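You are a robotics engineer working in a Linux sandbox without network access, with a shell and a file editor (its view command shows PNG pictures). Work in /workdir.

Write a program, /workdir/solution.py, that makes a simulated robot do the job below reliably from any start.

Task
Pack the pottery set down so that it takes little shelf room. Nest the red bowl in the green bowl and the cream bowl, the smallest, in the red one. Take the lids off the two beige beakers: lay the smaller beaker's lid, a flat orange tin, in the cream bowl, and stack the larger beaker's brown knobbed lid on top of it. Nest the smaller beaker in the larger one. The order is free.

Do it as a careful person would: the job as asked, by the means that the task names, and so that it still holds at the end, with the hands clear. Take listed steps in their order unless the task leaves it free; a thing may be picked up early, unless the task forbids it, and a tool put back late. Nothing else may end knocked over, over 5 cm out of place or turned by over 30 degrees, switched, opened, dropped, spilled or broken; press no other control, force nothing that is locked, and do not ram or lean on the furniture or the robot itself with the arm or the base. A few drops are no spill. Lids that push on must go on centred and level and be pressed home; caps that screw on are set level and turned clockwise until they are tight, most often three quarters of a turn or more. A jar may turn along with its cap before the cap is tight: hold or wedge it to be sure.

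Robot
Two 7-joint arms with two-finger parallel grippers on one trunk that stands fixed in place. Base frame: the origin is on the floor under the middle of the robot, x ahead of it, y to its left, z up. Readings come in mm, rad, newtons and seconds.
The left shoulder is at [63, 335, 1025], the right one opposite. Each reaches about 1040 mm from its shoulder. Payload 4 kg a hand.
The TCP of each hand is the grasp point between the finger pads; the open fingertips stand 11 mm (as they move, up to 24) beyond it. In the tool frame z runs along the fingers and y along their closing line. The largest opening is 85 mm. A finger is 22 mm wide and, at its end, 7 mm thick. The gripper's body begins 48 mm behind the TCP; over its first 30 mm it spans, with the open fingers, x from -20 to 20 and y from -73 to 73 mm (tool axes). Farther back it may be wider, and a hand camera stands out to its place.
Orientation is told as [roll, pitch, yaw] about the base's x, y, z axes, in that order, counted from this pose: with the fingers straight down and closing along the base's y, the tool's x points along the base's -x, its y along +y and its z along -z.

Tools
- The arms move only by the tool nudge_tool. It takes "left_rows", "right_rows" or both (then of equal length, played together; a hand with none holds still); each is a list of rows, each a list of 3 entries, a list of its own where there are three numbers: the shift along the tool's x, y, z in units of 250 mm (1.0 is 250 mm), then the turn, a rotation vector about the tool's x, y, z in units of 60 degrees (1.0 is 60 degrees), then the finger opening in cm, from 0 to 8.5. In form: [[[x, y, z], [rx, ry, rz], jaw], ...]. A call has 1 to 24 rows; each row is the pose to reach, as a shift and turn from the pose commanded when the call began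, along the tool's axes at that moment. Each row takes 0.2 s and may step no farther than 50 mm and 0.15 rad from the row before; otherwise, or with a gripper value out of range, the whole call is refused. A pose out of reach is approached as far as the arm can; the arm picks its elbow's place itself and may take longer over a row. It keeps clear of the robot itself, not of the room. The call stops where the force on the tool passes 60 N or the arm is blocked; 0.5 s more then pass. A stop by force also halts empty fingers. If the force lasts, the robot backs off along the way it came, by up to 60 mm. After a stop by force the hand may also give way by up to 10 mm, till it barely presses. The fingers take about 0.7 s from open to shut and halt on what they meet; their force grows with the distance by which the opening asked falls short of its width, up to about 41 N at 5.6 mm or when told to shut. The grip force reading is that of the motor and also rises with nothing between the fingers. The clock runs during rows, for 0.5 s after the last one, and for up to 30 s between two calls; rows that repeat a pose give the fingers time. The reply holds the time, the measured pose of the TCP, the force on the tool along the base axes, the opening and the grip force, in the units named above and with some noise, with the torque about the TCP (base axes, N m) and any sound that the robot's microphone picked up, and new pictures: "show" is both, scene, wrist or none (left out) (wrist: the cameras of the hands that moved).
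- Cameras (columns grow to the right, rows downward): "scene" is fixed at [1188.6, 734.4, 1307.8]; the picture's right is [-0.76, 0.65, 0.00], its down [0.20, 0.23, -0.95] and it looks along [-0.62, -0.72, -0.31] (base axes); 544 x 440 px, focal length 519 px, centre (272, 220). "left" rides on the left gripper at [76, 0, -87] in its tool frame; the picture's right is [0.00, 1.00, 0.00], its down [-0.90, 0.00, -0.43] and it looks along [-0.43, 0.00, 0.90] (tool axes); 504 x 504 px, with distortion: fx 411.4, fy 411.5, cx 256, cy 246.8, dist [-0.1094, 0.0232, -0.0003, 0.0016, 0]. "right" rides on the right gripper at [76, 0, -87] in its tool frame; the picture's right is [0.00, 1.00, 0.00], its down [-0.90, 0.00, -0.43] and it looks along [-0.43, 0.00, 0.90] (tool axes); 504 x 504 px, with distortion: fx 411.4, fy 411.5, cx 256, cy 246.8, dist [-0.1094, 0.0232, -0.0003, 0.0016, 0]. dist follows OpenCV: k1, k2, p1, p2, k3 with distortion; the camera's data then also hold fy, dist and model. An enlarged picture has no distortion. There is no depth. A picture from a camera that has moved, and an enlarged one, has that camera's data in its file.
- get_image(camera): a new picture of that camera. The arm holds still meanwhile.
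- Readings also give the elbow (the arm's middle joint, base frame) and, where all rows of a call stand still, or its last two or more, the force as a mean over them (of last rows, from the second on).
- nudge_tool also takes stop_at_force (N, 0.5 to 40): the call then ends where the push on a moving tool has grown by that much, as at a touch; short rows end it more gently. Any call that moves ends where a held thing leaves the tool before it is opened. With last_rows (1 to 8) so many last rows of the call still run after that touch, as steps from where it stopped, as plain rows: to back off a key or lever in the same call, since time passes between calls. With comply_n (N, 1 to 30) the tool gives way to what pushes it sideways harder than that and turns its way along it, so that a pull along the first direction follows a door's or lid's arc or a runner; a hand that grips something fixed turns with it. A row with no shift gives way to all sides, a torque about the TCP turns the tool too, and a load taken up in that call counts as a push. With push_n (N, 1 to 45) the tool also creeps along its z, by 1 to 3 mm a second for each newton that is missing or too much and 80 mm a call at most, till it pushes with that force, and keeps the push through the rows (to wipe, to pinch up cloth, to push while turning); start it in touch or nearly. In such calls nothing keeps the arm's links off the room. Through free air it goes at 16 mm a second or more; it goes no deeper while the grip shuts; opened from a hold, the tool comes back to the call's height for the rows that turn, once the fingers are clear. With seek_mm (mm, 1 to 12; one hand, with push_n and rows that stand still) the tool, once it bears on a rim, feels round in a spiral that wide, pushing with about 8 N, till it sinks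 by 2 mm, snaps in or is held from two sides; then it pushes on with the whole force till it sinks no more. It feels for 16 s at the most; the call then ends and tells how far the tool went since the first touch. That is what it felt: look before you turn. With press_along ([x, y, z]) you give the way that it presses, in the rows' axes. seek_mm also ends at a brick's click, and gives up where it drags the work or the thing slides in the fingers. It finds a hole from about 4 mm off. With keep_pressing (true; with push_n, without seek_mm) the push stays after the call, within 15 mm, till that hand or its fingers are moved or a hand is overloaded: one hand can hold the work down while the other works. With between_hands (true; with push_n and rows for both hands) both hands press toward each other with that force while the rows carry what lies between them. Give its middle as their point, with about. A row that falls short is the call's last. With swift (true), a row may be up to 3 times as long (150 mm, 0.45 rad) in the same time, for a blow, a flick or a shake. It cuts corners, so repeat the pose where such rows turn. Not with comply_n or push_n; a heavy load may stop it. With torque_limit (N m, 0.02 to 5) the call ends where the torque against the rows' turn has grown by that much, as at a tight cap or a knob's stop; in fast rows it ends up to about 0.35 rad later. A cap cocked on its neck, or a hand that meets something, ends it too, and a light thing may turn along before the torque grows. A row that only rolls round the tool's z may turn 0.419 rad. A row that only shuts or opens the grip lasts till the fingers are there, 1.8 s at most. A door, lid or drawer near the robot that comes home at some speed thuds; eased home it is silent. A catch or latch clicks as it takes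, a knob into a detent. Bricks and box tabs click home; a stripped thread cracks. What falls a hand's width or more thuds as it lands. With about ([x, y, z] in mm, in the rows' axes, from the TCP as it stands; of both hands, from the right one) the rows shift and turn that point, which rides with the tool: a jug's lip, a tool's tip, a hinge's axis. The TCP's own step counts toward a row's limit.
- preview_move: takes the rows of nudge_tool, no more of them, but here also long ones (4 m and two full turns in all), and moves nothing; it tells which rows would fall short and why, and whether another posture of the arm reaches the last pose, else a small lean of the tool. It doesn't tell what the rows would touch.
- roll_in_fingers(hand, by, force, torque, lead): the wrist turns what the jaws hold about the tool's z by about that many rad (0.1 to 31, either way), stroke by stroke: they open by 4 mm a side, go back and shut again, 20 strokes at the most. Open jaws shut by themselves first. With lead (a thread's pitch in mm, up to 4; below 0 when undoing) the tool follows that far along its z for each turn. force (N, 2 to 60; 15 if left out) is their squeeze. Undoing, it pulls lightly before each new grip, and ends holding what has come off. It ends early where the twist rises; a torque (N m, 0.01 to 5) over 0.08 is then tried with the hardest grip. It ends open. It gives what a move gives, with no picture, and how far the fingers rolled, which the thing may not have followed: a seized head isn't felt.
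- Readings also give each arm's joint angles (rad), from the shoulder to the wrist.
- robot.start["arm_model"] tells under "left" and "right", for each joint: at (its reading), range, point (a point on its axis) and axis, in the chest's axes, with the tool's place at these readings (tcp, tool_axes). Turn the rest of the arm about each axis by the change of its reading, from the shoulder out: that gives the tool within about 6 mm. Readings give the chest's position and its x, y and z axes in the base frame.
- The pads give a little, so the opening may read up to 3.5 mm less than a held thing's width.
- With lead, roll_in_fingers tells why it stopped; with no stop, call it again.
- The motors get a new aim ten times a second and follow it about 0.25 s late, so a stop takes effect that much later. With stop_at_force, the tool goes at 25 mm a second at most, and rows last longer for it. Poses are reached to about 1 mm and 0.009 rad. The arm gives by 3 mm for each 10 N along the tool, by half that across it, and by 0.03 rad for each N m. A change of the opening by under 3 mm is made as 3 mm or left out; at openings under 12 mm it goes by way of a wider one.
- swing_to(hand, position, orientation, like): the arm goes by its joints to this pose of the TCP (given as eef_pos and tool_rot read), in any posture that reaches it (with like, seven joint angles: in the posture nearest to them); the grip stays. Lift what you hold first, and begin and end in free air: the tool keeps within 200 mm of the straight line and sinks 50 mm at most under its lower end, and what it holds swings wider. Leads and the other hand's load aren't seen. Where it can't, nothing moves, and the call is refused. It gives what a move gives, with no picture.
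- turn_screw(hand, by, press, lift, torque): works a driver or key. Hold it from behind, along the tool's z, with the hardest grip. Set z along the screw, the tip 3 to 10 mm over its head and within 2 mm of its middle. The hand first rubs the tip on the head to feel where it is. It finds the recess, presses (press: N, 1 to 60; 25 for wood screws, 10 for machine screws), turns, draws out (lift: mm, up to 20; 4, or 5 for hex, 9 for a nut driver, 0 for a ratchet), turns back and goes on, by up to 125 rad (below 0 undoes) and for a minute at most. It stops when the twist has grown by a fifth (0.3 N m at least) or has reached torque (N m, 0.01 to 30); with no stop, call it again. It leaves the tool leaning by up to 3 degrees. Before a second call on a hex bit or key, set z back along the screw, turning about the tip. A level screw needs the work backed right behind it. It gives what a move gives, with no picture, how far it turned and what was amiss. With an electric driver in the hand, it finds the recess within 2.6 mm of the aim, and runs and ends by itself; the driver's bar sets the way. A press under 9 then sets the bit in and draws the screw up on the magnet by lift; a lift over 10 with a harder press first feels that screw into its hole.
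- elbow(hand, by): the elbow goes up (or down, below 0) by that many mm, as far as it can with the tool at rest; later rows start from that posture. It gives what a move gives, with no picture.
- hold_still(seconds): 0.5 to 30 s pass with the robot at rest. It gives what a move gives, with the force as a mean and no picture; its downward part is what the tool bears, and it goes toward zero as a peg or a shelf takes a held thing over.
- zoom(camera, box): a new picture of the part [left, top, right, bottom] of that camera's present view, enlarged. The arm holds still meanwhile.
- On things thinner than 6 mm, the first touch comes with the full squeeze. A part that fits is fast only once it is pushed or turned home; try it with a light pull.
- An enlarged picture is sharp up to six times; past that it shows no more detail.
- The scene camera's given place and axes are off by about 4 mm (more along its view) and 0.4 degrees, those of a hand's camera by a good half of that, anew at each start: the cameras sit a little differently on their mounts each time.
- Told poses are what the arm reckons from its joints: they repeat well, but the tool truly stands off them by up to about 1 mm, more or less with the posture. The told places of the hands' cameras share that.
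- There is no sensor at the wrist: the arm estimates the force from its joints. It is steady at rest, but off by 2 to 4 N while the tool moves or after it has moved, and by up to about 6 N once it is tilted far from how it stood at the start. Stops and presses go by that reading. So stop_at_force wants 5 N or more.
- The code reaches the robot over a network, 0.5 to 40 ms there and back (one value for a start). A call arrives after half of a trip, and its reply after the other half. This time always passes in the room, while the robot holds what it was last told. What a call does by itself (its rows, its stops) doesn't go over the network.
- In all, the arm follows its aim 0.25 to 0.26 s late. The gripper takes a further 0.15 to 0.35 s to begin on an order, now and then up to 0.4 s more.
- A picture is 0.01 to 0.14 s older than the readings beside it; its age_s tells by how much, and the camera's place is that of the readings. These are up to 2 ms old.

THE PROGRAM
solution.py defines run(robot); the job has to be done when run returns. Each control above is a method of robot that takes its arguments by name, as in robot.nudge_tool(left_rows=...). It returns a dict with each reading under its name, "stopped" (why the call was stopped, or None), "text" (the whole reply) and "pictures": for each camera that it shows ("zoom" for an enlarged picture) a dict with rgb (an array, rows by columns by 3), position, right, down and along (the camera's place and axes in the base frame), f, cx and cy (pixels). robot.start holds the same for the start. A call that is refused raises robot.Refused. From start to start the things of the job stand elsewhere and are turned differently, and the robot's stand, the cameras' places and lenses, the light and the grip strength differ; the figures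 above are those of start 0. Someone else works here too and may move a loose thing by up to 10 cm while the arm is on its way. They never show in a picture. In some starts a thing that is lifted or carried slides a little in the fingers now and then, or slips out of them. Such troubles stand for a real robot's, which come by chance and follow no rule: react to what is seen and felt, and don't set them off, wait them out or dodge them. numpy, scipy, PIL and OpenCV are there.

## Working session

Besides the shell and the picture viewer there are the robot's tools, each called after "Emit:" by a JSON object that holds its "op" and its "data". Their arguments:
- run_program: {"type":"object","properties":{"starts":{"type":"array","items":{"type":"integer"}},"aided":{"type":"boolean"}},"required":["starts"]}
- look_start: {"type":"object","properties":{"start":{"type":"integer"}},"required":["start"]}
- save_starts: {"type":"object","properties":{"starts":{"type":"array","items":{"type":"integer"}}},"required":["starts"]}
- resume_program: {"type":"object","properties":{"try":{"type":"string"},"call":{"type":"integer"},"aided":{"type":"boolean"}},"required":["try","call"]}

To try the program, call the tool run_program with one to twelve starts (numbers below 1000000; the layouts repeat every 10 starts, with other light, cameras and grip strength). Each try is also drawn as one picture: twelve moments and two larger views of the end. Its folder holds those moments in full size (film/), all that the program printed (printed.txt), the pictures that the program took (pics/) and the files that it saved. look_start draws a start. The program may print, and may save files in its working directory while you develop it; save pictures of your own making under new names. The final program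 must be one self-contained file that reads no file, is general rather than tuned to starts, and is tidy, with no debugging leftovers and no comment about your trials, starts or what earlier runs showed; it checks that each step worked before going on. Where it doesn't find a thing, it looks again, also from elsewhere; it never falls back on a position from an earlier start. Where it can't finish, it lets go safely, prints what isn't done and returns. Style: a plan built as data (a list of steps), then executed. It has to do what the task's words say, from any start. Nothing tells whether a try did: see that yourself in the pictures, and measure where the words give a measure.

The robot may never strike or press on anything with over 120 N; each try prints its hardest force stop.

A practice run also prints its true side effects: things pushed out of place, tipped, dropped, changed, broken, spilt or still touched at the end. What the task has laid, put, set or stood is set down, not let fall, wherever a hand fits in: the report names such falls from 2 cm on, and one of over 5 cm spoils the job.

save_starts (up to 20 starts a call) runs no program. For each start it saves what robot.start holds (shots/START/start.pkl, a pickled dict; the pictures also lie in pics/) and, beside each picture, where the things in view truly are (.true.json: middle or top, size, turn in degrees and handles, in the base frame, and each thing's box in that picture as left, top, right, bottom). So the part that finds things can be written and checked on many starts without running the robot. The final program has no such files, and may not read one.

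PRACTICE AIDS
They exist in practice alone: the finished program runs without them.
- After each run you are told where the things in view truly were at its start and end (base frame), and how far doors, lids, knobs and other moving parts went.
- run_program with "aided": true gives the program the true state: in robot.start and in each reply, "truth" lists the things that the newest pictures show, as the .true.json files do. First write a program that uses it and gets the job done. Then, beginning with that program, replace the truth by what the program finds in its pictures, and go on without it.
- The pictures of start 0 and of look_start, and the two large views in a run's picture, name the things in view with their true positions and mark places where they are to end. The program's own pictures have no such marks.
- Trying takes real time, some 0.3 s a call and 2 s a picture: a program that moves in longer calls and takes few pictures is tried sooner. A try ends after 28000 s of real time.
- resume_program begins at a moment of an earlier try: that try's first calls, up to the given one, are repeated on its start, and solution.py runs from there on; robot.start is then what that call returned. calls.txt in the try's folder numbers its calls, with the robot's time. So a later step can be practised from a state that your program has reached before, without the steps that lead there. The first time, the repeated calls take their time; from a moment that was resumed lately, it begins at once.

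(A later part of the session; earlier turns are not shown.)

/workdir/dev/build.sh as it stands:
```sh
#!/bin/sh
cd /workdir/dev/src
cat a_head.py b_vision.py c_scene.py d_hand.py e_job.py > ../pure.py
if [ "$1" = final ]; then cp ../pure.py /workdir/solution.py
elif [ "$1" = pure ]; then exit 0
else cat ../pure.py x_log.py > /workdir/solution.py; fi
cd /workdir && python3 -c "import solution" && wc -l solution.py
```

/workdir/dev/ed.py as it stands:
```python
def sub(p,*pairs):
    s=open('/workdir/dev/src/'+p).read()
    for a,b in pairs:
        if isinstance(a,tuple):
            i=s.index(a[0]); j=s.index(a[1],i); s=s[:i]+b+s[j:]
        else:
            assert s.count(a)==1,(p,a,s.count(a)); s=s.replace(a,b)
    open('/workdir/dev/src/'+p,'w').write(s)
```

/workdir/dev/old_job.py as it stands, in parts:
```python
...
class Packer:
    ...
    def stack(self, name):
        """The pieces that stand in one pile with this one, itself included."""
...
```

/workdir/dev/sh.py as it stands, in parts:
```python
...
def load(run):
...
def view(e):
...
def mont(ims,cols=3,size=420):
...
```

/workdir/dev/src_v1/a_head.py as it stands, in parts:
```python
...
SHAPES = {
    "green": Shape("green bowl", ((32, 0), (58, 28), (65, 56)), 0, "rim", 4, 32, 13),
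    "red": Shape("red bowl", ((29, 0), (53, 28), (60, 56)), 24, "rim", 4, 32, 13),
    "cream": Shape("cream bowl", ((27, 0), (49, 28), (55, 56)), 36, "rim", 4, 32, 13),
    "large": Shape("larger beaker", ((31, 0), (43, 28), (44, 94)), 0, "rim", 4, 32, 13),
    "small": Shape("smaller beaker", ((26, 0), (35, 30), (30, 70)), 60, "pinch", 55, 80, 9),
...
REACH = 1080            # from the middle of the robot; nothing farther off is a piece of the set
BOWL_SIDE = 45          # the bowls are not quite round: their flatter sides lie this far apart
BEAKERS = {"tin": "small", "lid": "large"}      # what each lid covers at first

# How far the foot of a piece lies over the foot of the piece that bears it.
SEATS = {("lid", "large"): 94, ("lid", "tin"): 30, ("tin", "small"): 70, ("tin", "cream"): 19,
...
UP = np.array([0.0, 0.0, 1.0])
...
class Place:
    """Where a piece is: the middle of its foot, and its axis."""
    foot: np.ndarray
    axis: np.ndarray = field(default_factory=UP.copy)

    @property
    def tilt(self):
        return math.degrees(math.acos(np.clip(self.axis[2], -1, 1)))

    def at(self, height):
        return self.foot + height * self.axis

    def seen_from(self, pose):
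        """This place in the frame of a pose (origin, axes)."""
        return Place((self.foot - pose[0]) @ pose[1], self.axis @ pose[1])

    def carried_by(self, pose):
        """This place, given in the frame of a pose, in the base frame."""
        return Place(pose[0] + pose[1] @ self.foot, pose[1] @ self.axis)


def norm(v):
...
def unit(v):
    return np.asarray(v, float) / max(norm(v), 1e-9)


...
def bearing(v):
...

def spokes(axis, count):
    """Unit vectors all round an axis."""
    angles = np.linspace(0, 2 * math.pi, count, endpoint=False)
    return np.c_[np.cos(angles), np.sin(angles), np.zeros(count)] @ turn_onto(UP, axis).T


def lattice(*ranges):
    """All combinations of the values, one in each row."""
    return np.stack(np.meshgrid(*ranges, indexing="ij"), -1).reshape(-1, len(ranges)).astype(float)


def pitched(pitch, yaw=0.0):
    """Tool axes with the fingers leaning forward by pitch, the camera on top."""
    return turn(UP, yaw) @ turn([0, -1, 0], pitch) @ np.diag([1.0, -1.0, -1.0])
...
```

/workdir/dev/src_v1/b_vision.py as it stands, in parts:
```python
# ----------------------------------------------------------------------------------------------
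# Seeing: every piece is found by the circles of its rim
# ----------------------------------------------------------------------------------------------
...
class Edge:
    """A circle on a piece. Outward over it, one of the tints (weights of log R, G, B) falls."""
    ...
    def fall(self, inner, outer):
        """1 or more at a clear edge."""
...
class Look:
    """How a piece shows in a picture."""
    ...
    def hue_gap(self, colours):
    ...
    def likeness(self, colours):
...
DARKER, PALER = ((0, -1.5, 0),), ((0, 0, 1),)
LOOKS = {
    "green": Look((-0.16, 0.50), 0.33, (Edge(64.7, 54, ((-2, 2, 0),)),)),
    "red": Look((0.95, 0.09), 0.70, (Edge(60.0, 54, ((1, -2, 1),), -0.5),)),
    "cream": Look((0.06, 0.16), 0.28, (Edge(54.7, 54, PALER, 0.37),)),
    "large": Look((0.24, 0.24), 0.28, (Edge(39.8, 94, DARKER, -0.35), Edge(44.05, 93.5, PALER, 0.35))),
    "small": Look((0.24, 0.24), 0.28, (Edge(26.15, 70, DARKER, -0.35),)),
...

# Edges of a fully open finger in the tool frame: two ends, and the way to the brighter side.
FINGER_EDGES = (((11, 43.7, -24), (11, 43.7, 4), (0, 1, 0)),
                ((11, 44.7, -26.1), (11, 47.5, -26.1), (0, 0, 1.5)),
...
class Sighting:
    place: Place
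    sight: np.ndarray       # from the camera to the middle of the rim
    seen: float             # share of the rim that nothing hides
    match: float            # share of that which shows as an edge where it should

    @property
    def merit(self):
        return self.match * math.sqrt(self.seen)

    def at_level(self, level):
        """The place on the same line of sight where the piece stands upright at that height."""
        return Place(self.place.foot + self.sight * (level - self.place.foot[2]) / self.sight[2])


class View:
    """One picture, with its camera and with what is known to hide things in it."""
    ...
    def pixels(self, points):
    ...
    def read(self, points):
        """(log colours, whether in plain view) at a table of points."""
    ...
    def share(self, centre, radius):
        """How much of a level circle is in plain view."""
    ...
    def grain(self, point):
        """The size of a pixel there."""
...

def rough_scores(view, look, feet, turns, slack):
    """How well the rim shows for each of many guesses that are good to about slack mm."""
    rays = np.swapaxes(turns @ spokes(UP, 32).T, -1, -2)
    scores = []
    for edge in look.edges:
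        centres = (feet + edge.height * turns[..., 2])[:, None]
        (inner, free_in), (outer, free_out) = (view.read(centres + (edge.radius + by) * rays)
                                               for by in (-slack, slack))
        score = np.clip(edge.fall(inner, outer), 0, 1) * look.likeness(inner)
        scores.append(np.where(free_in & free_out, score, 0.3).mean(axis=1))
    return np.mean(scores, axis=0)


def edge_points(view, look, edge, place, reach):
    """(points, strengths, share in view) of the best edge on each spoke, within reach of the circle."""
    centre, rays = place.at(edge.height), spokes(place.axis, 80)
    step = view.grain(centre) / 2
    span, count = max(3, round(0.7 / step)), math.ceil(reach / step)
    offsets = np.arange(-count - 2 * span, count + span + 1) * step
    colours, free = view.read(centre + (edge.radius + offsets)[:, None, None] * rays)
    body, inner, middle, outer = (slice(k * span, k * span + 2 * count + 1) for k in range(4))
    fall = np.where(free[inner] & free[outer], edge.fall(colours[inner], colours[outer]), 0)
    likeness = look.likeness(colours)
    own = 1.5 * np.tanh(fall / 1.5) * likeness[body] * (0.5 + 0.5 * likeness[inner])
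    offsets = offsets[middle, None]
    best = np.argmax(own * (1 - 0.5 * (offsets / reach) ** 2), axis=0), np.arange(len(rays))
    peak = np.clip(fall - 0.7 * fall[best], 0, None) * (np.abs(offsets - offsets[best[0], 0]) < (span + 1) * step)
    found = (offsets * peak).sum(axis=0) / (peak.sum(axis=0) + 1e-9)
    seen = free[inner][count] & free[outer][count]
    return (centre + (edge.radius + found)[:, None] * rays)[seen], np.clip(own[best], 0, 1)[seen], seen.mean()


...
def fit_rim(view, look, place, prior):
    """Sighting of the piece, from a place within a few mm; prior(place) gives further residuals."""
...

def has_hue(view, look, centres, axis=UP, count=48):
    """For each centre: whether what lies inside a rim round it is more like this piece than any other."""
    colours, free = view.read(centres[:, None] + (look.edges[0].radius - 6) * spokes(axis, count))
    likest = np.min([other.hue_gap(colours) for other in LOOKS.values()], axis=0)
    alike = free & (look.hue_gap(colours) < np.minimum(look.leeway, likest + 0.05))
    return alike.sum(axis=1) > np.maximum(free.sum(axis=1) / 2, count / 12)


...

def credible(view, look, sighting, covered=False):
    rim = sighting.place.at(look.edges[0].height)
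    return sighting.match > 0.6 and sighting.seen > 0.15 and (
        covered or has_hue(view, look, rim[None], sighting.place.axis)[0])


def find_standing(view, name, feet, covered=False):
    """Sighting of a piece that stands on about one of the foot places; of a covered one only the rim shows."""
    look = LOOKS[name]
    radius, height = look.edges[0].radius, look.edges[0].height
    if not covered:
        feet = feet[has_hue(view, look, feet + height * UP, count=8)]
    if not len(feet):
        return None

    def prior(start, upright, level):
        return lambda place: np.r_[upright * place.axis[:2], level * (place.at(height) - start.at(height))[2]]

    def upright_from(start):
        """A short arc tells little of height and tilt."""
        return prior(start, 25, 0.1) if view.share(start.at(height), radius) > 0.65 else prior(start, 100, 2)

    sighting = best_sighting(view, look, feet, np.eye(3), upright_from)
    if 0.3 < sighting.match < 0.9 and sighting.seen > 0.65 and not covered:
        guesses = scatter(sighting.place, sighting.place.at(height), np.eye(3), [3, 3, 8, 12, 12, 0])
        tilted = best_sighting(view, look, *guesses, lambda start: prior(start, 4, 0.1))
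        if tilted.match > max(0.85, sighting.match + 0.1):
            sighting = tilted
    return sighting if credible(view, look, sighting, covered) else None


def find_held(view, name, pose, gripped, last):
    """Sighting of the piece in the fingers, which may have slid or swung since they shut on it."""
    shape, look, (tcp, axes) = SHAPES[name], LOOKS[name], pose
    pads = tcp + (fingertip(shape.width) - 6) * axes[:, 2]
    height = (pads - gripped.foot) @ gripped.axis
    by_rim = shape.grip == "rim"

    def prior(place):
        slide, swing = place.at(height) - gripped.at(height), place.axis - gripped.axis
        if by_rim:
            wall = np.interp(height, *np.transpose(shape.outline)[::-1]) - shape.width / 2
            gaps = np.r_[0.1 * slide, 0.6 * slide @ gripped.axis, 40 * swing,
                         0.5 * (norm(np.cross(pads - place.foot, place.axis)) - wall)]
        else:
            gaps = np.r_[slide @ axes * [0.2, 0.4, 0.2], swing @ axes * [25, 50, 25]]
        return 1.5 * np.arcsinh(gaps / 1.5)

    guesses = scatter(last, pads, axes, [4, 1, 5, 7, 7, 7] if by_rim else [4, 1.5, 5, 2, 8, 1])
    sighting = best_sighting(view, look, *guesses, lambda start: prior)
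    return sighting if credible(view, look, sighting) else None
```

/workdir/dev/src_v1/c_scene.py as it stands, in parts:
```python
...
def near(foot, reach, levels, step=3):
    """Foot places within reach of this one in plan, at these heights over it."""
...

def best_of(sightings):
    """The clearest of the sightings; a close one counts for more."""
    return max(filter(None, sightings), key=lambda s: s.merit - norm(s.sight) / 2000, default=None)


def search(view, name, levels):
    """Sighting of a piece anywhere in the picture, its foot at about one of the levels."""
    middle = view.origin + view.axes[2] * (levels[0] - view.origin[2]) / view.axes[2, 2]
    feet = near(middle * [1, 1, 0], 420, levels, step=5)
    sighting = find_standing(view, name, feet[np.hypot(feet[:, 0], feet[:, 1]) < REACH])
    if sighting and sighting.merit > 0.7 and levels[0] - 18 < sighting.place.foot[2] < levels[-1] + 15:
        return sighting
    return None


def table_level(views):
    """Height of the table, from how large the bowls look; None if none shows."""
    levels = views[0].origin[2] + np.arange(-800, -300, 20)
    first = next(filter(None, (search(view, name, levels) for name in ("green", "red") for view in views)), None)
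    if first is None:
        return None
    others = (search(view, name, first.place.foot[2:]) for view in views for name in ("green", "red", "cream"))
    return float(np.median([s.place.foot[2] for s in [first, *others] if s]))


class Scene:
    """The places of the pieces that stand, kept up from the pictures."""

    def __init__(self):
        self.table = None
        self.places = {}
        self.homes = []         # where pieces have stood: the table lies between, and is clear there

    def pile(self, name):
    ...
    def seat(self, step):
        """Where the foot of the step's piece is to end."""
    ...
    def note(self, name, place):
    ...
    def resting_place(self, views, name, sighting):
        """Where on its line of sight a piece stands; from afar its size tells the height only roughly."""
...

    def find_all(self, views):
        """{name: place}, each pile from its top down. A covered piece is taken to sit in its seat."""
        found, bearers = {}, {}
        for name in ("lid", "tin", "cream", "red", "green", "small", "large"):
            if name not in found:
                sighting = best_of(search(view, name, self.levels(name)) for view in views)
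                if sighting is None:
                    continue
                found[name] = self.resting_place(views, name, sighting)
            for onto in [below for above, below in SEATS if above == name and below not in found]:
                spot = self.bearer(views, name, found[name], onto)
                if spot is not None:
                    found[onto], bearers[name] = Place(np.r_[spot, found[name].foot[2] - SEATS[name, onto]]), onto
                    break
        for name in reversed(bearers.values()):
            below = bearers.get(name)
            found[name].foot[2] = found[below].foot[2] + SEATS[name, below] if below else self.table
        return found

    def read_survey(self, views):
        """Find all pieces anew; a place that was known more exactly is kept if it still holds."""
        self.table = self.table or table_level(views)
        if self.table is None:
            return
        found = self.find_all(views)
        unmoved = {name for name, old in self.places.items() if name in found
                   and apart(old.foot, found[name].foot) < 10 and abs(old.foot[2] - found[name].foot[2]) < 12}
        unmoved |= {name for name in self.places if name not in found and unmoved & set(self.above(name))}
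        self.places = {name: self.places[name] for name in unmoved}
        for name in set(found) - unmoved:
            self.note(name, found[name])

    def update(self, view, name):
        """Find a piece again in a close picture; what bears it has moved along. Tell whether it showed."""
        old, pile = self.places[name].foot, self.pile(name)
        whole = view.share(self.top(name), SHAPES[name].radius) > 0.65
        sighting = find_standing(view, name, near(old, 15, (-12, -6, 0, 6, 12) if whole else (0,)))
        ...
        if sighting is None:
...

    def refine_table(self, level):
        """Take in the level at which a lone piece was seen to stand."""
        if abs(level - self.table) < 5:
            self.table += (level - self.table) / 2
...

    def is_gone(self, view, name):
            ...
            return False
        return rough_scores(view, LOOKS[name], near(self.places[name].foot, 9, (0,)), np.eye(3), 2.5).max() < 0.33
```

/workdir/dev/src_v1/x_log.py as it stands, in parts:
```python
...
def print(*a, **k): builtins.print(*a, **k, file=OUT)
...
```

```bash
cd /workdir/dev; cat > /tmp/e1.py <<'E'
import sys; sys.path.insert(0,'/workdir/dev')
from ed import sub
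sub('a_head.py',
('''    """Where a piece is: the middle of its foot, and its axis."""''','''    """Where a piece is: the middle of its foot, and its axis. Guesses come as many, one in each row."""'''),
('''    def at(self, height):
        return self.foot + height * self.axis
''','''    @property
    def is_tipped(self):
        return self.tilt > 20

    def at(self, height):
        return self.foot + height * self.axis

    def pick(self, row):
        return Place(self.foot[row], np.broadcast_to(self.axis, self.foot.shape)[row])
'''),
('''    return np.asarray(v, float) / max(norm(v), 1e-9)''','''    return np.asarray(v, float) / np.maximum(np.linalg.norm(v, axis=-1, keepdims=True), 1e-9)'''),
(('def spokes(','def lattice('),'''def spokes(axis, count):
    """Unit vectors all round an axis, or round each of many."""
    level, halfway = slanted(90, np.arange(count) * 360 / count), (axis + UP)[..., None, :]
    return level - halfway * (level * halfway).sum(axis=-1, keepdims=True) / halfway[..., 2:]


def slanted(tilts, bearings):
    """Unit vectors that are tilted so far from the vertical, toward these bearings."""
    tilts, bearings = np.radians(np.broadcast_arrays(tilts, bearings))
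    return np.stack([np.sin(tilts) * np.cos(bearings), np.sin(tilts) * np.sin(bearings), np.cos(tilts)], -1)


'''),
('''    @property
    def height(self):
        return self.outline[-1][1]
''','''    @property
    def height(self):
        return self.outline[-1][1]

    def radius_at(self, height):
        return np.interp(height, *np.transpose(self.outline)[::-1])
'''),
('''BEAKERS = {''','''LYING = 30.5            # height of the middle of the smaller beaker when it lies on its side
BEAKERS = {'''),
('''# How far the foot of a piece lies''','''# The tilts at which a piece that has tipped over comes to rest, by itself or against another.
TIPS = {"red": (20, 35, 50), "cream": (20, 35, 50), "small": (73, 97)}

# How far the foot of a piece lies'''),
)
sub('b_vision.py',
(('def rough_scores(','def edge_points('),'''def line_scores(view, look, edge, points, outward, slack):
    """For each row of points: how much of it lies within slack mm of such an edge."""
    (inner, free_in), (outer, free_out) = (view.read(points + by * outward) for by in (-slack, slack))
    score = np.clip(edge.fall(inner, outer), 0, 1) * look.likeness(inner)
    return np.where(free_in & free_out, score, 0.3).mean(axis=1)


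def rim_scores(view, look, guesses, slack=2.5):
    """How well the rim shows for each of many guesses that are good to about slack mm."""
    rays = spokes(guesses.axis, 32)
    return np.mean([line_scores(view, look, edge, guesses.at(edge.height)[:, None] + edge.radius * rays, rays, slack)
                    for edge in look.edges], axis=0)


'''),
(('def has_hue(','def credible('),'''def has_hue(view, look, centres, radius, axis=UP, count=48):
    """For each centre: whether what lies on a circle round it is more like this piece than any other."""
    colours, free = view.read(centres[:, None] + radius * spokes(axis, count))
    likest = np.min([other.hue_gap(colours) for other in LOOKS.values()], axis=0)
    alike = free & (look.hue_gap(colours) < np.minimum(look.leeway, likest + 0.05))
    return alike.sum(axis=1) > np.maximum(free.sum(axis=1) / 2, count / 12)


def best_sighting(view, look, guesses, prior_from):
    """The best fit that starts from one of the guesses, under the prior that belongs to its start."""
    scores = rim_scores(view, look, guesses)
    sightings = []
    while not sightings or (len(sightings) < 3 and sightings[-1].match < 0.9 and scores.max() > 0.4):
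        start = guesses.pick(scores.argmax())
        sightings.append(fit_rim(view, look, start, prior_from(start)))
        scores[np.linalg.norm(guesses.foot - start.foot, axis=1) < 10] = 0
    return max(sightings, key=lambda sighting: sighting.merit)


def best_of(sightings):
    """The clearest of the sightings; a close one counts for more."""
    return max(filter(None, sightings), key=lambda s: s.merit - norm(s.sight) / 2000, default=None)


def scatter(place, pivot, axes, spread):
    """Guesses near a place: shifted along the axes and turned about them at the pivot."""
    draws = np.random.default_rng(0).normal(size=(4000, 6)) * spread * np.linspace(0, 1.5, 4000)[:, None]
    turns = Rotation.from_rotvec(draws[:, 3:] @ axes.T, degrees=True).as_matrix()
    return Place(pivot + draws[:, :3] @ axes.T + turns @ (place.foot - pivot), turns @ place.axis)


'''),
(('def credible(','def find_held('),'''def credible(view, look, sighting, covered=False):
    edge, place = look.edges[0], sighting.place
    return sighting.match > 0.6 and sighting.seen > 0.15 and (
        covered or has_hue(view, look, place.at(edge.height)[None], edge.radius - 6, place.axis)[0])


def keeping(start, height, tilt_weight, level_weight):
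    """A prior that holds the axis, and the level of the rim at that height, near those of the start."""
    return lambda place: np.r_[tilt_weight * (place.axis - start.axis),
                               level_weight * (place.at(height) - start.at(height))[2]]


def fit_leaning(view, look, place, spread):
    """Sighting of a rim at any tilt, from a place that is good to a few mm and to `spread` degrees."""
    height = look.edges[0].height
    guesses = scatter(place, place.at(height), np.eye(3), [3, 3, 8, spread, spread, spread])
    return best_sighting(view, look, guesses, lambda start: keeping(start, height, 4, 0.1))


def find_standing(view, name, feet, covered=False):
    """Sighting of a piece that stands on about one of the foot places; of a covered one only the rim shows."""
    look = LOOKS[name]
    radius, height = look.edges[0].radius, look.edges[0].height
    if not covered:
        feet = feet[has_hue(view, look, feet + height * UP, radius - 6, count=8)]
    if not len(feet):
        return None

    def upright_from(start):
        """A short arc tells little of height and tilt."""
        return keeping(start, height, *((25, 0.1) if view.share(start.at(height), radius) > 0.65 else (100, 2)))

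    sighting = best_sighting(view, look, Place(feet), upright_from)
    if 0.3 < sighting.match < 0.9 and sighting.seen > 0.65 and not covered:
        leaning = fit_leaning(view, look, sighting.place, 12)
        if leaning.match > max(0.85, sighting.match + 0.1):
            sighting = leaning
    return sighting if credible(view, look, sighting, covered) else None


def silhouette(view, shape, guesses):
    """(points, outward directions) round the outline of a piece that is seen from the side."""
    axes = guesses.axis[:, None]
    sights = guesses.at(shape.height / 2)[:, None] - view.origin
    side = unit(np.cross(axes, sights))
    far = np.cross(side, axes)
    heights = np.linspace(5, shape.height - 5, 9)[:, None]
    radii = shape.radius_at(heights)
    radii = radii / np.sqrt(np.maximum(1 - (radii / (sights * far).sum(axis=-1, keepdims=True)) ** 2, 0.5))
    parts = [(guesses.foot[:, None] + heights * axes + way * radii * side, way * side) for way in (1, -1)]
    angles = np.arcsin(np.linspace(-0.8, 0.8, 7))[:, None]
    for (radius, height), way in ((shape.outline[0], -1), (shape.outline[-1], 1)):
        centres = guesses.at(height)[:, None]
        half = -way * np.sign(((centres - view.origin) * axes).sum(axis=-1, keepdims=True))
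        parts.append((centres + radius * (np.sin(angles) * side + half * np.cos(angles) * far), way * axes))
    return (np.hstack([points for points, _ in parts]),
            np.hstack([np.broadcast_to(outward, points.shape) for points, outward in parts]))


def tipped_scores(view, name, guesses, slack):
    """A tipped bowl still shows its rim; a beaker on its side is known by its outline."""
    if SHAPES[name].grip == "rim":
        return rim_scores(view, LOOKS[name], guesses, slack)
    return line_scores(view, LOOKS[name], Edge(0, 0, PALER), *silhouette(view, SHAPES[name], guesses), slack)


def fit_lying(view, name, place):
    """Sighting of a beaker on its side, from a place within a few mm; only plan and bearing are fitted."""
    half = SHAPES[name].height / 2
    for step in (2, 0.8, 0.3):
        trials = step * lattice(*[np.arange(-4, 5)] * 3)
        axes = slanted(place.tilt, bearing(place.axis) + 2 * trials[:, 2])
        guesses = Place(place.at(half) + trials * [1, 1, 0] - half * axes, axes)
        scores = tipped_scores(view, name, guesses, step + view.grain(place.foot))
        place = guesses.pick(np.argmax(scores - 1e-4 * np.abs(trials).sum(axis=1)))
    seen = max(view.read(silhouette(view, SHAPES[name], guesses)[0])[1].mean(), 0.01)
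    return Sighting(place, place.at(half) - view.origin, seen, (scores.max() - 0.3 * (1 - seen)) / seen)


def find_tipped(views, name, middles, axes):
    """Sighting of a tipped piece that has about one of these middles and axes."""
    shape, look = SHAPES[name], LOOKS[name]
    shown = np.array([has_hue(view, look, middles, 15, count=8) for view in views])
    views = [view for view, row in zip(views, shown) if row.any()]
    if not views:
        return None
    middles = middles[shown.any(axis=0)]
    axes, middles = np.tile(axes, (len(middles), 1)), np.repeat(middles, len(axes), axis=0)
    guesses = Place(middles - shape.height / 2 * axes, axes)
    scores = sum(tipped_scores(view, name, guesses, 6) for view in views)
    if shape.grip == "rim":     # one picture fits two mirrored tilts; all of them together pick the start
        sightings = [fit_leaning(view, look, guesses.pick(scores.argmax()), 6) for view in views]
    else:                       # the two ends of a beaker differ little, so each way round is fitted
        sightings = []
        while len(sightings) < 4 * len(views) and scores.max() > 0:
            start = guesses.pick(scores.argmax())
            sightings += [fit_lying(view, name, start) for view in views]
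            scores[axes @ start.axis > math.cos(math.radians(23))] = 0
    return best_of(s for s in sightings if s.match > 0.7 and s.seen > 0.3)


'''),
('''np.interp(height, *np.transpose(shape.outline)[::-1]) - shape.width / 2''','''shape.radius_at(height) - shape.width / 2'''),
('''best_sighting(view, look, *guesses, lambda start: prior)''','''best_sighting(view, look, guesses, lambda start: prior)'''),
('''# Seeing: every piece is found by the circles of its rim''','''# Seeing: a piece is found by the circles of its rim'''),
)
sub('c_scene.py',
(('def best_of(','def search('),''),
(('def table_level(','class Scene'),'''def table_level(views):
    """Height of the table, from how large the bowls look; None if none shows whole."""
    levels = views[0].origin[2] + np.arange(-800, -300, 20)
    sightings = (search(view, name, levels) for view in views for name in ("green", "red", "cream"))
    whole = [sighting.place.foot[2] for sighting in sightings if sighting and sighting.merit > 0.85]
    return float(np.median(whole)) if whole else None


def resting_axes(name):
    return slanted(*lattice(TIPS[name], np.arange(0, 360, 15)).T)


'''),
(('    def find_all(','            for onto in'),'''    def locate(self, views, name):
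        """The place of an uncovered piece, standing or tipped over; None if it does not show."""
        sighting = best_of(search(view, name, self.levels(name)) for view in views)
        place = sighting and self.resting_place(views, name, sighting)
        if name not in TIPS or (place and name == "small"):
            return place
        middles = near(place.at(28), 35, (0, 10), 7) if place else near([550, 0, self.table], 700, (LYING,), 7)
        tipped = find_tipped(views, name, middles[np.hypot(*middles.T[:2]) < REACH], resting_axes(name))
        if place and tipped:
            both = Place(np.array([place.foot, tipped.place.foot]), np.array([place.axis, tipped.place.axis]))
            standing_score, tipped_score = sum(rim_scores(view, LOOKS[name], both, 5) for view in views)
            return tipped.place if tipped.place.is_tipped and tipped_score > standing_score + 0.15 else place
        return tipped.place if tipped else place

    def find_all(self, views):
        """{name: place}, each pile from its top down. A covered piece is taken to sit in its seat."""
        found, bearers = {}, {}
        for name in ("lid", "tin", "cream", "red", "green", "small", "large"):
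            place = found.get(name) or self.locate(views, name)
            if place is None:
                continue
            found[name] = place
'''),
('''        unmoved = {name for name, old in self.places.items() if name in found
''','''        unmoved = {name for name, old in self.places.items() if name in found and not old.is_tipped
'''),
('''        old, pile = self.places[name].foot, self.pile(name)
''','''        if self.places[name].is_tipped and name in TIPS and self.update_tipped(view, name):
            return True
        old, pile = self.places[name].foot, self.pile(name)
'''),
('''    def refine_table(self, level):''','''    def update_tipped(self, view, name):
        old, axes = self.places[name], resting_axes(name)
        middles = near(old.at(SHAPES[name].height / 2), 12, (0,), 4)
        sighting = find_tipped([view], name, middles, axes[axes @ old.axis > math.cos(math.radians(30))])
        if sighting:
            self.note(name, sighting.place)
        return bool(sighting)

    def refine_table(self, level):'''),
('''abs(level - self.table) < 5''','''abs(level - self.table) < 12'''),
('''rough_scores(view, LOOKS[name], near(self.places[name].foot, 9, (0,)), np.eye(3), 2.5).max()''','''rim_scores(view, LOOKS[name], Place(near(self.places[name].foot, 9, (0,)))).max()'''),
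)
E
python3 /tmp/e1.py && ./build.sh pure && cat > t1.py <<'E'
"""python3 t1.py run:first-last:name ... tipped finder on survey pictures"""
from sh import *
import time
ims=[]
for a in sys.argv[1:]:
    run,rng,n=a.split(':'); L=load(run); i0,i1=map(int,rng.split('-')); vs=[view(e) for e in L[i0:i1+1]]
    sc=S.Scene(); sc.table=850.; t=time.time(); p=sc.locate([v for v,_ in vs],n); T=L[i1]['truth'][n]
    print(a,'%.1fs'%(time.time()-t),p and (np.round(p.at(S.SHAPES[n].height/2)-T['centre'],1),round(p.tilt),round(S.bearing(p.axis))),'true tilt',T['tilt'],T['yaw'])
    if not p: continue
    for v,rgb in vs:
        c=p.at(S.SHAPES[n].height/2); px=v.pixels(c[None])[0]; r=int((60 if n=='small' else 85)/v.grain(c))
        if not (20<px[0]<484 and 20<px[1]<484): continue
        big=cv2.copyMakeBorder(rgb[...,::-1],300,300,300,300,0); x,y=int(px[0])+300,int(px[1])+300
        im=cv2.resize(big[y-r:y+r,x-r:x+r],(250,250),interpolation=cv2.INTER_CUBIC)
        pts=S.silhouette(v,S.SHAPES[n],S.Place(p.foot[None],p.axis[None]))[0][0] if n=='small' and p.is_tipped else p.at(54)+S.LOOKS[n].edges[0].radius*S.spokes(p.axis,32)
        for q in v.pixels(pts): cv2.circle(im,tuple(int(round(k)) for k in (q+300-[x-r,y-r]+.5)*125/r),1,(255,0,0),-1)
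        q=v.pixels(p.at(S.SHAPES[n].height)[None])[0]; cv2.circle(im,tuple(int(k) for k in (q+300-[x-r,y-r])*125/r),4,(0,0,255),-1)
        ims.append(im)
mont(ims[:20],5,250)
E
python3 t1.py 023_start76:46-49:small 023_start76:46-56:small 024_start103:46-49:small 024_start103:46-50:small 024_start110:30-33:cream 024_start110:35-40:cream
```

```text
023_start76:46-49:small 7.1s None true tilt 97 47.0
023_start76:46-56:small 29.8s None true tilt 97 47.0
024_start103:46-49:small 2.7s (array([ 1.9, -2. ,  0.5]), 97, -106) true tilt 97 153.0
024_start103:46-50:small 3.9s (array([ 1.1, -1.1,  0.5]), 97, -106) true tilt 97 153.0
024_start110:30-33:cream 1.0s (array([-17.8, -19.9,  -2.7]), 34, 60) true tilt 51 -45.0
024_start110:35-40:cream 1.6s (array([-0.3,  0.5, -1.3]), 50, -141) true tilt 51 -45.0
```

View /tmp/m.png

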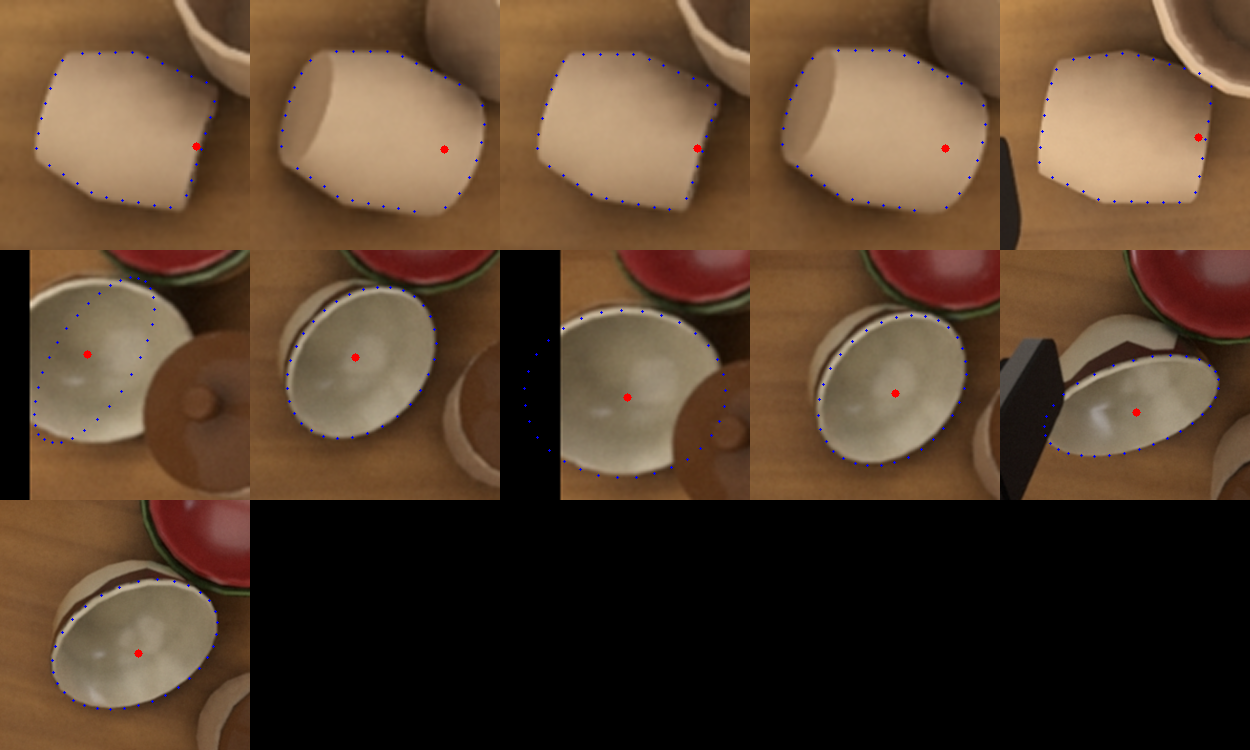

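```bash
cd /workdir/dev; cat > /tmp/t.py <<'E'
import sys; sys.path.insert(0,'/workdir/dev')
from sh import *
L=load('023_start76'); c=np.array([704,83,880.5])
for i in (47,49,53,56):
    v,rgb=view(L[i]); print(i,np.round(L[i]['cast'],2))
    for r in (5,15,25,30):
        col=v.read(c+r*S.spokes(S.UP,8)[None])[0][0]; print('  ',r,np.round(np.exp(col[:,0])).astype(int),np.round(col[:,0]-col[:,1],2),np.round(col[:,1]-col[:,2],2))
L=load('024_start110'); vs=[view(e)[0] for e in L[30:34]]
true=S.Place(np.array([707,-163,889.])-28*S.slanted(50,-141),S.slanted(50,-141))
mir=S.Place(np.array([707,-163,889.])+[-17.8,-19.9,-2.7]-28*S.slanted(34,60),S.slanted(34,60))
both=S.Place(np.array([true.foot,mir.foot]),np.array([true.axis,mir.axis]))
for v in vs: print(S.rim_scores(v,S.LOOKS['cream'],both,5),S.rim_scores(v,S.LOOKS['cream'],both,6))
t=S.find_tipped(vs,'cream',S.near(mir.at(28),35,(0,10),7),S.resting_axes('cream')); print(t, t.place.tilt)
E
python3 /tmp/t.py
```

```text
47 [ 0.   -0.    0.01]
   5 [267 267 267 267 267 267 266 267] [0.08 0.08 0.08 0.08 0.07 0.07 0.07 0.07] [0.14 0.14 0.14 0.14 0.14 0.14 0.14 0.14]
   15 [267 267 267 267 267 267 267 267] [0.1  0.12 0.11 0.09 0.08 0.08 0.08 0.07] [0.15 0.15 0.15 0.15 0.14 0.14 0.14 0.14]
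   25 [264 250 255 267 267 263 267 267] [0.12 0.14 0.14 0.1  0.09 0.13 0.12 0.07] [0.15 0.16 0.16 0.15 0.15 0.16 0.16 0.14]
   30 [259 238 238 266 266 247 257 267] [0.13 0.16 0.16 0.12 0.11 0.15 0.15 0.08] [0.15 0.17 0.17 0.15 0.15 0.17 0.17 0.14]
49 [ 0.   -0.06 -0.09]
   5 [267 267 266 267 266 265 263 266] [0.1  0.09 0.09 0.09 0.11 0.12 0.12 0.11] [0.15 0.15 0.15 0.15 0.16 0.16 0.16 0.16]
   15 [267 267 266 267 263 249 246 260] [0.09 0.07 0.06 0.07 0.12 0.14 0.14 0.12] [0.15 0.14 0.14 0.14 0.16 0.17 0.17 0.16]
   25 [267 267 267 267 253 230 227 250] [0.08 0.08 0.06 0.08 0.13 0.16 0.18 0.13] [0.15 0.14 0.14 0.14 0.16 0.18 0.19 0.17]
   30 [266 266 267 267 247 213 206 245] [0.08 0.09 0.07 0.08 0.13 0.18 0.2  0.13] [0.15 0.15 0.14 0.15 0.16 0.2  0.22 0.17]
53 [ 0.   -0.    0.01]
   5 [266 267 267 267 267 267 267 267] [0.03 0.03 0.03 0.03 0.03 0.03 0.03 0.03] [0.14 0.14 0.14 0.14 0.14 0.15 0.15 0.14]
   15 [267 266 267 267 267 267 267 267] [0.04 0.05 0.04 0.03 0.03 0.06 0.06 0.04] [0.15 0.14 0.15 0.15 0.15 0.15 0.15 0.15]
   25 [267 267 267 267 267 265 266 267] [0.07 0.11 0.09 0.03 0.05 0.14 0.13 0.05] [0.15 0.15 0.16 0.15 0.16 0.16 0.16 0.15]
   30 [267 259 265 267 267 253 254 267] [0.09 0.14 0.13 0.04 0.08 0.16 0.16 0.07] [0.15 0.16 0.16 0.15 0.16 0.18 0.18 0.15]
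56 [ 0.   -0.06 -0.09]
   5 [267 267 267 267 267 265 264 266] [0.09 0.09 0.09 0.1  0.11 0.11 0.11 0.11] [0.15 0.14 0.14 0.15 0.15 0.15 0.15 0.15]
   15 [267 267 267 266 267 259 254 266] [0.09 0.09 0.08 0.09 0.1  0.12 0.12 0.11] [0.15 0.15 0.15 0.15 0.15 0.16 0.16 0.15]
   25 [267 264 267 267 258 237 236 259] [0.1  0.11 0.09 0.08 0.12 0.14 0.14 0.12] [0.15 0.15 0.15 0.15 0.16 0.17 0.17 0.16]
   30 [266 254 264 266 255 216 216 255] [0.11 0.11 0.11 0.1  0.12 0.16 0.16 0.12] [0.15 0.15 0.16 0.15 0.16 0.18 0.19 0.16]
[0.3 0.3] [0.3 0.3]
[0.43124998 0.540625  ] [0.40937498 0.540625  ]
[0.54701746 0.4177845 ] [0.5320324  0.42861554]
[0.99744415 0.99435675] [0.91323066 0.9777001 ]
Sighting(place=Place(foot=array([ 694.75527571, -185.06697647,  850.66537311]), axis=array([0.1216182 , 0.33853142, 0.93306243])), sight=array([ 112.07183133,    2.01563978, -490.99892478]), seen=np.float64(1.0), match=0.8625) 21.082662380743695
```

```bash
cd /workdir/dev; cat > /tmp/e2.py <<'E'
import sys; sys.path.insert(0,'/workdir/dev')
from ed import sub
sub('b_vision.py',
('''
# Edges of a fully open finger''','''BEAKER_OUTSIDE = Look((0.16, 0.19), 0.22, (Edge(0, 0, PALER),), glare=((0.06, 0.15),))

# Edges of a fully open finger'''),
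(('def tipped_scores(','def find_held('),'''def tipped_scores(view, name, guesses, slack):
    """A beaker on its side is known by its outline; a tipped bowl by its rim, with its belly behind it."""
    if name == "small":
        points, outward = silhouette(view, SHAPES[name], guesses)
        return line_scores(view, BEAKER_OUTSIDE, BEAKER_OUTSIDE.edges[0], points, outward, slack)
    radius, height = SHAPES[name].outline[1]
    colours, free = view.read(guesses.at(height)[:, None] + (radius - 3) * spokes(guesses.axis, 16))
    belly = np.where(free, LOOKS[name].likeness(colours), 0.8).mean(axis=1)
    return rim_scores(view, LOOKS[name], guesses, slack) * belly


def fit_lying(view, name, place):
    """Sighting of a beaker on its side, from a place within a few mm; only plan and bearing are fitted."""
    half = SHAPES[name].height / 2
    for step in (2, 0.8, 0.3):
        trials = step * lattice(*[np.arange(-4, 5)] * 3)
        axes = slanted(place.tilt, bearing(place.axis) + 2 * trials[:, 2])
        guesses = Place(place.at(half) + trials * [1, 1, 0] - half * axes, axes)
        scores = tipped_scores(view, name, guesses, step + view.grain(place.foot))
        place = guesses.pick(np.argmax(scores - 1e-4 * np.abs(trials).sum(axis=1)))
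    seen = max(view.read(silhouette(view, SHAPES[name], guesses)[0])[1].mean(), 0.01)
    return Sighting(place, place.at(half) - view.origin, seen, (scores.max() - 0.3 * (1 - seen)) / seen)


def tipped_sightings(view, name, middles, axes):
    """Fits from the likeliest guesses that differ in their axes: mirrored ones look much alike."""
    middles = middles[has_hue(view, BEAKER_OUTSIDE if name == "small" else LOOKS[name], middles, 15, count=8)]
    if not len(middles):
        return
    axes, middles = np.tile(axes, (len(middles), 1)), np.repeat(middles, len(axes), axis=0)
    guesses = Place(middles - SHAPES[name].height / 2 * axes, axes)
    scores = tipped_scores(view, name, guesses, 6)
    for _ in range(4):
        if scores.max() > 0.5:
            start = guesses.pick(scores.argmax())
            yield fit_lying(view, name, start) if name == "small" else fit_leaning(view, LOOKS[name], start, 6)
            scores[axes @ start.axis > math.cos(math.radians(23))] = 0


def find_tipped(views, name, middles, axes):
    """The place of a tipped piece that has about one of these middles and axes, as all views bear it out."""
    def worth(sighting):
        guess = Place(sighting.place.foot[None], sighting.place.axis[None])
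        return sighting.worth + sum(tipped_scores(view, name, guess, 4)[0] for view in views)

    sightings = [sighting for view in views for sighting in tipped_sightings(view, name, middles, axes)
                 if sighting.match > 0.7 and sighting.seen > 0.4]
    return max(sightings, key=worth).place if sightings else None


'''),
('''    def at_level(self, level):''','''    @property
    def worth(self):
        """A close sighting counts for more."""
        return self.merit - norm(self.sight) / 2000

    def at_level(self, level):'''),
('''    """The clearest of the sightings; a close one counts for more."""
    return max(filter(None, sightings), key=lambda s: s.merit - norm(s.sight) / 2000, default=None)''','''    return max(filter(None, sightings), key=lambda sighting: sighting.worth, default=None)'''),
)
sub('c_scene.py',
(('        place = sighting and self.resting_place(views, name, sighting)','    def find_all('),'''        if name in TIPS and (not sighting or sighting.place.tilt > 6):
            middles = near([550, 0, self.table], 700, (LYING,), step=7)
            tipped = find_tipped(views, name, middles[np.hypot(*middles.T[:2]) < REACH], resting_axes(name))
            if tipped and tipped.is_tipped:
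                return tipped
        return sighting and self.resting_place(views, name, sighting)

'''),
(('        sighting = find_tipped([view]','    def refine_table('),'''        place = find_tipped([view], name, middles, axes[axes @ old.axis > math.cos(math.radians(30))])
        if place:
            self.note(name, place)
        return bool(place)

'''),
)
E
python3 /tmp/e2.py && ./build.sh pure && python3 t1.py 023_start76:46-49:small 023_start76:47-47:small 023_start76:49-49:small 023_start76:46-56:small 024_start103:46-49:small 024_start103:48-48:small 024_start103:49-49:small 024_start103:50-50:small 024_start110:30-33:cream 024_start110:33-33:cream 024_start110:39-39:cream 024_start110:40-40:cream 024_start110:46-46:cream 024_start110:35-40:cream
```

```text
023_start76:46-49:small 1.9s (array([ 0. , -1.1,  0.5]), 97, 148) true tilt 97 47.0
023_start76:47-47:small 0.6s (array([ 0. , -1.1,  0.5]), 97, 148) true tilt 97 47.0
023_start76:49-49:small 0.5s (array([0. , 1.9, 0.5]), 97, 149) true tilt 97 47.0
023_start76:46-56:small 4.8s (array([0. , 0.7, 0.5]), 97, 149) true tilt 97 47.0
024_start103:46-49:small 1.6s (array([ 1.7, -2.1,  0.5]), 97, -106) true tilt 97 153.0
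024_start103:48-48:small 0.4s (array([ 1.7, -2.1,  0.5]), 97, -106) true tilt 97 153.0
024_start103:49-49:small 0.4s (array([ 1.3, -2.4,  0.5]), 97, -105) true tilt 97 153.0
024_start103:50-50:small 0.4s (array([ 1.1, -1.1,  0.5]), 97, -106) true tilt 97 153.0
024_start110:30-33:cream 3.3s (array([1.3, 0.5, 0.4]), 50, -142) true tilt 51 -45.0
024_start110:33-33:cream 0.7s (array([1.3, 0.5, 0.4]), 50, -142) true tilt 51 -45.0
024_start110:39-39:cream 0.5s (array([-0.5,  0.5, -1.7]), 49, -141) true tilt 51 -45.0
024_start110:40-40:cream 0.6s (array([ 0.2,  0.6, -0.8]), 50, -142) true tilt 51 -45.0
024_start110:46-46:cream 0.7s (array([ 1.2, -1. , -7.8]), 49, -142) true tilt 51 -45.0
024_start110:35-40:cream 4.4s (array([ 0.2,  0.6, -0.8]), 50, -142) true tilt 51 -45.0
```

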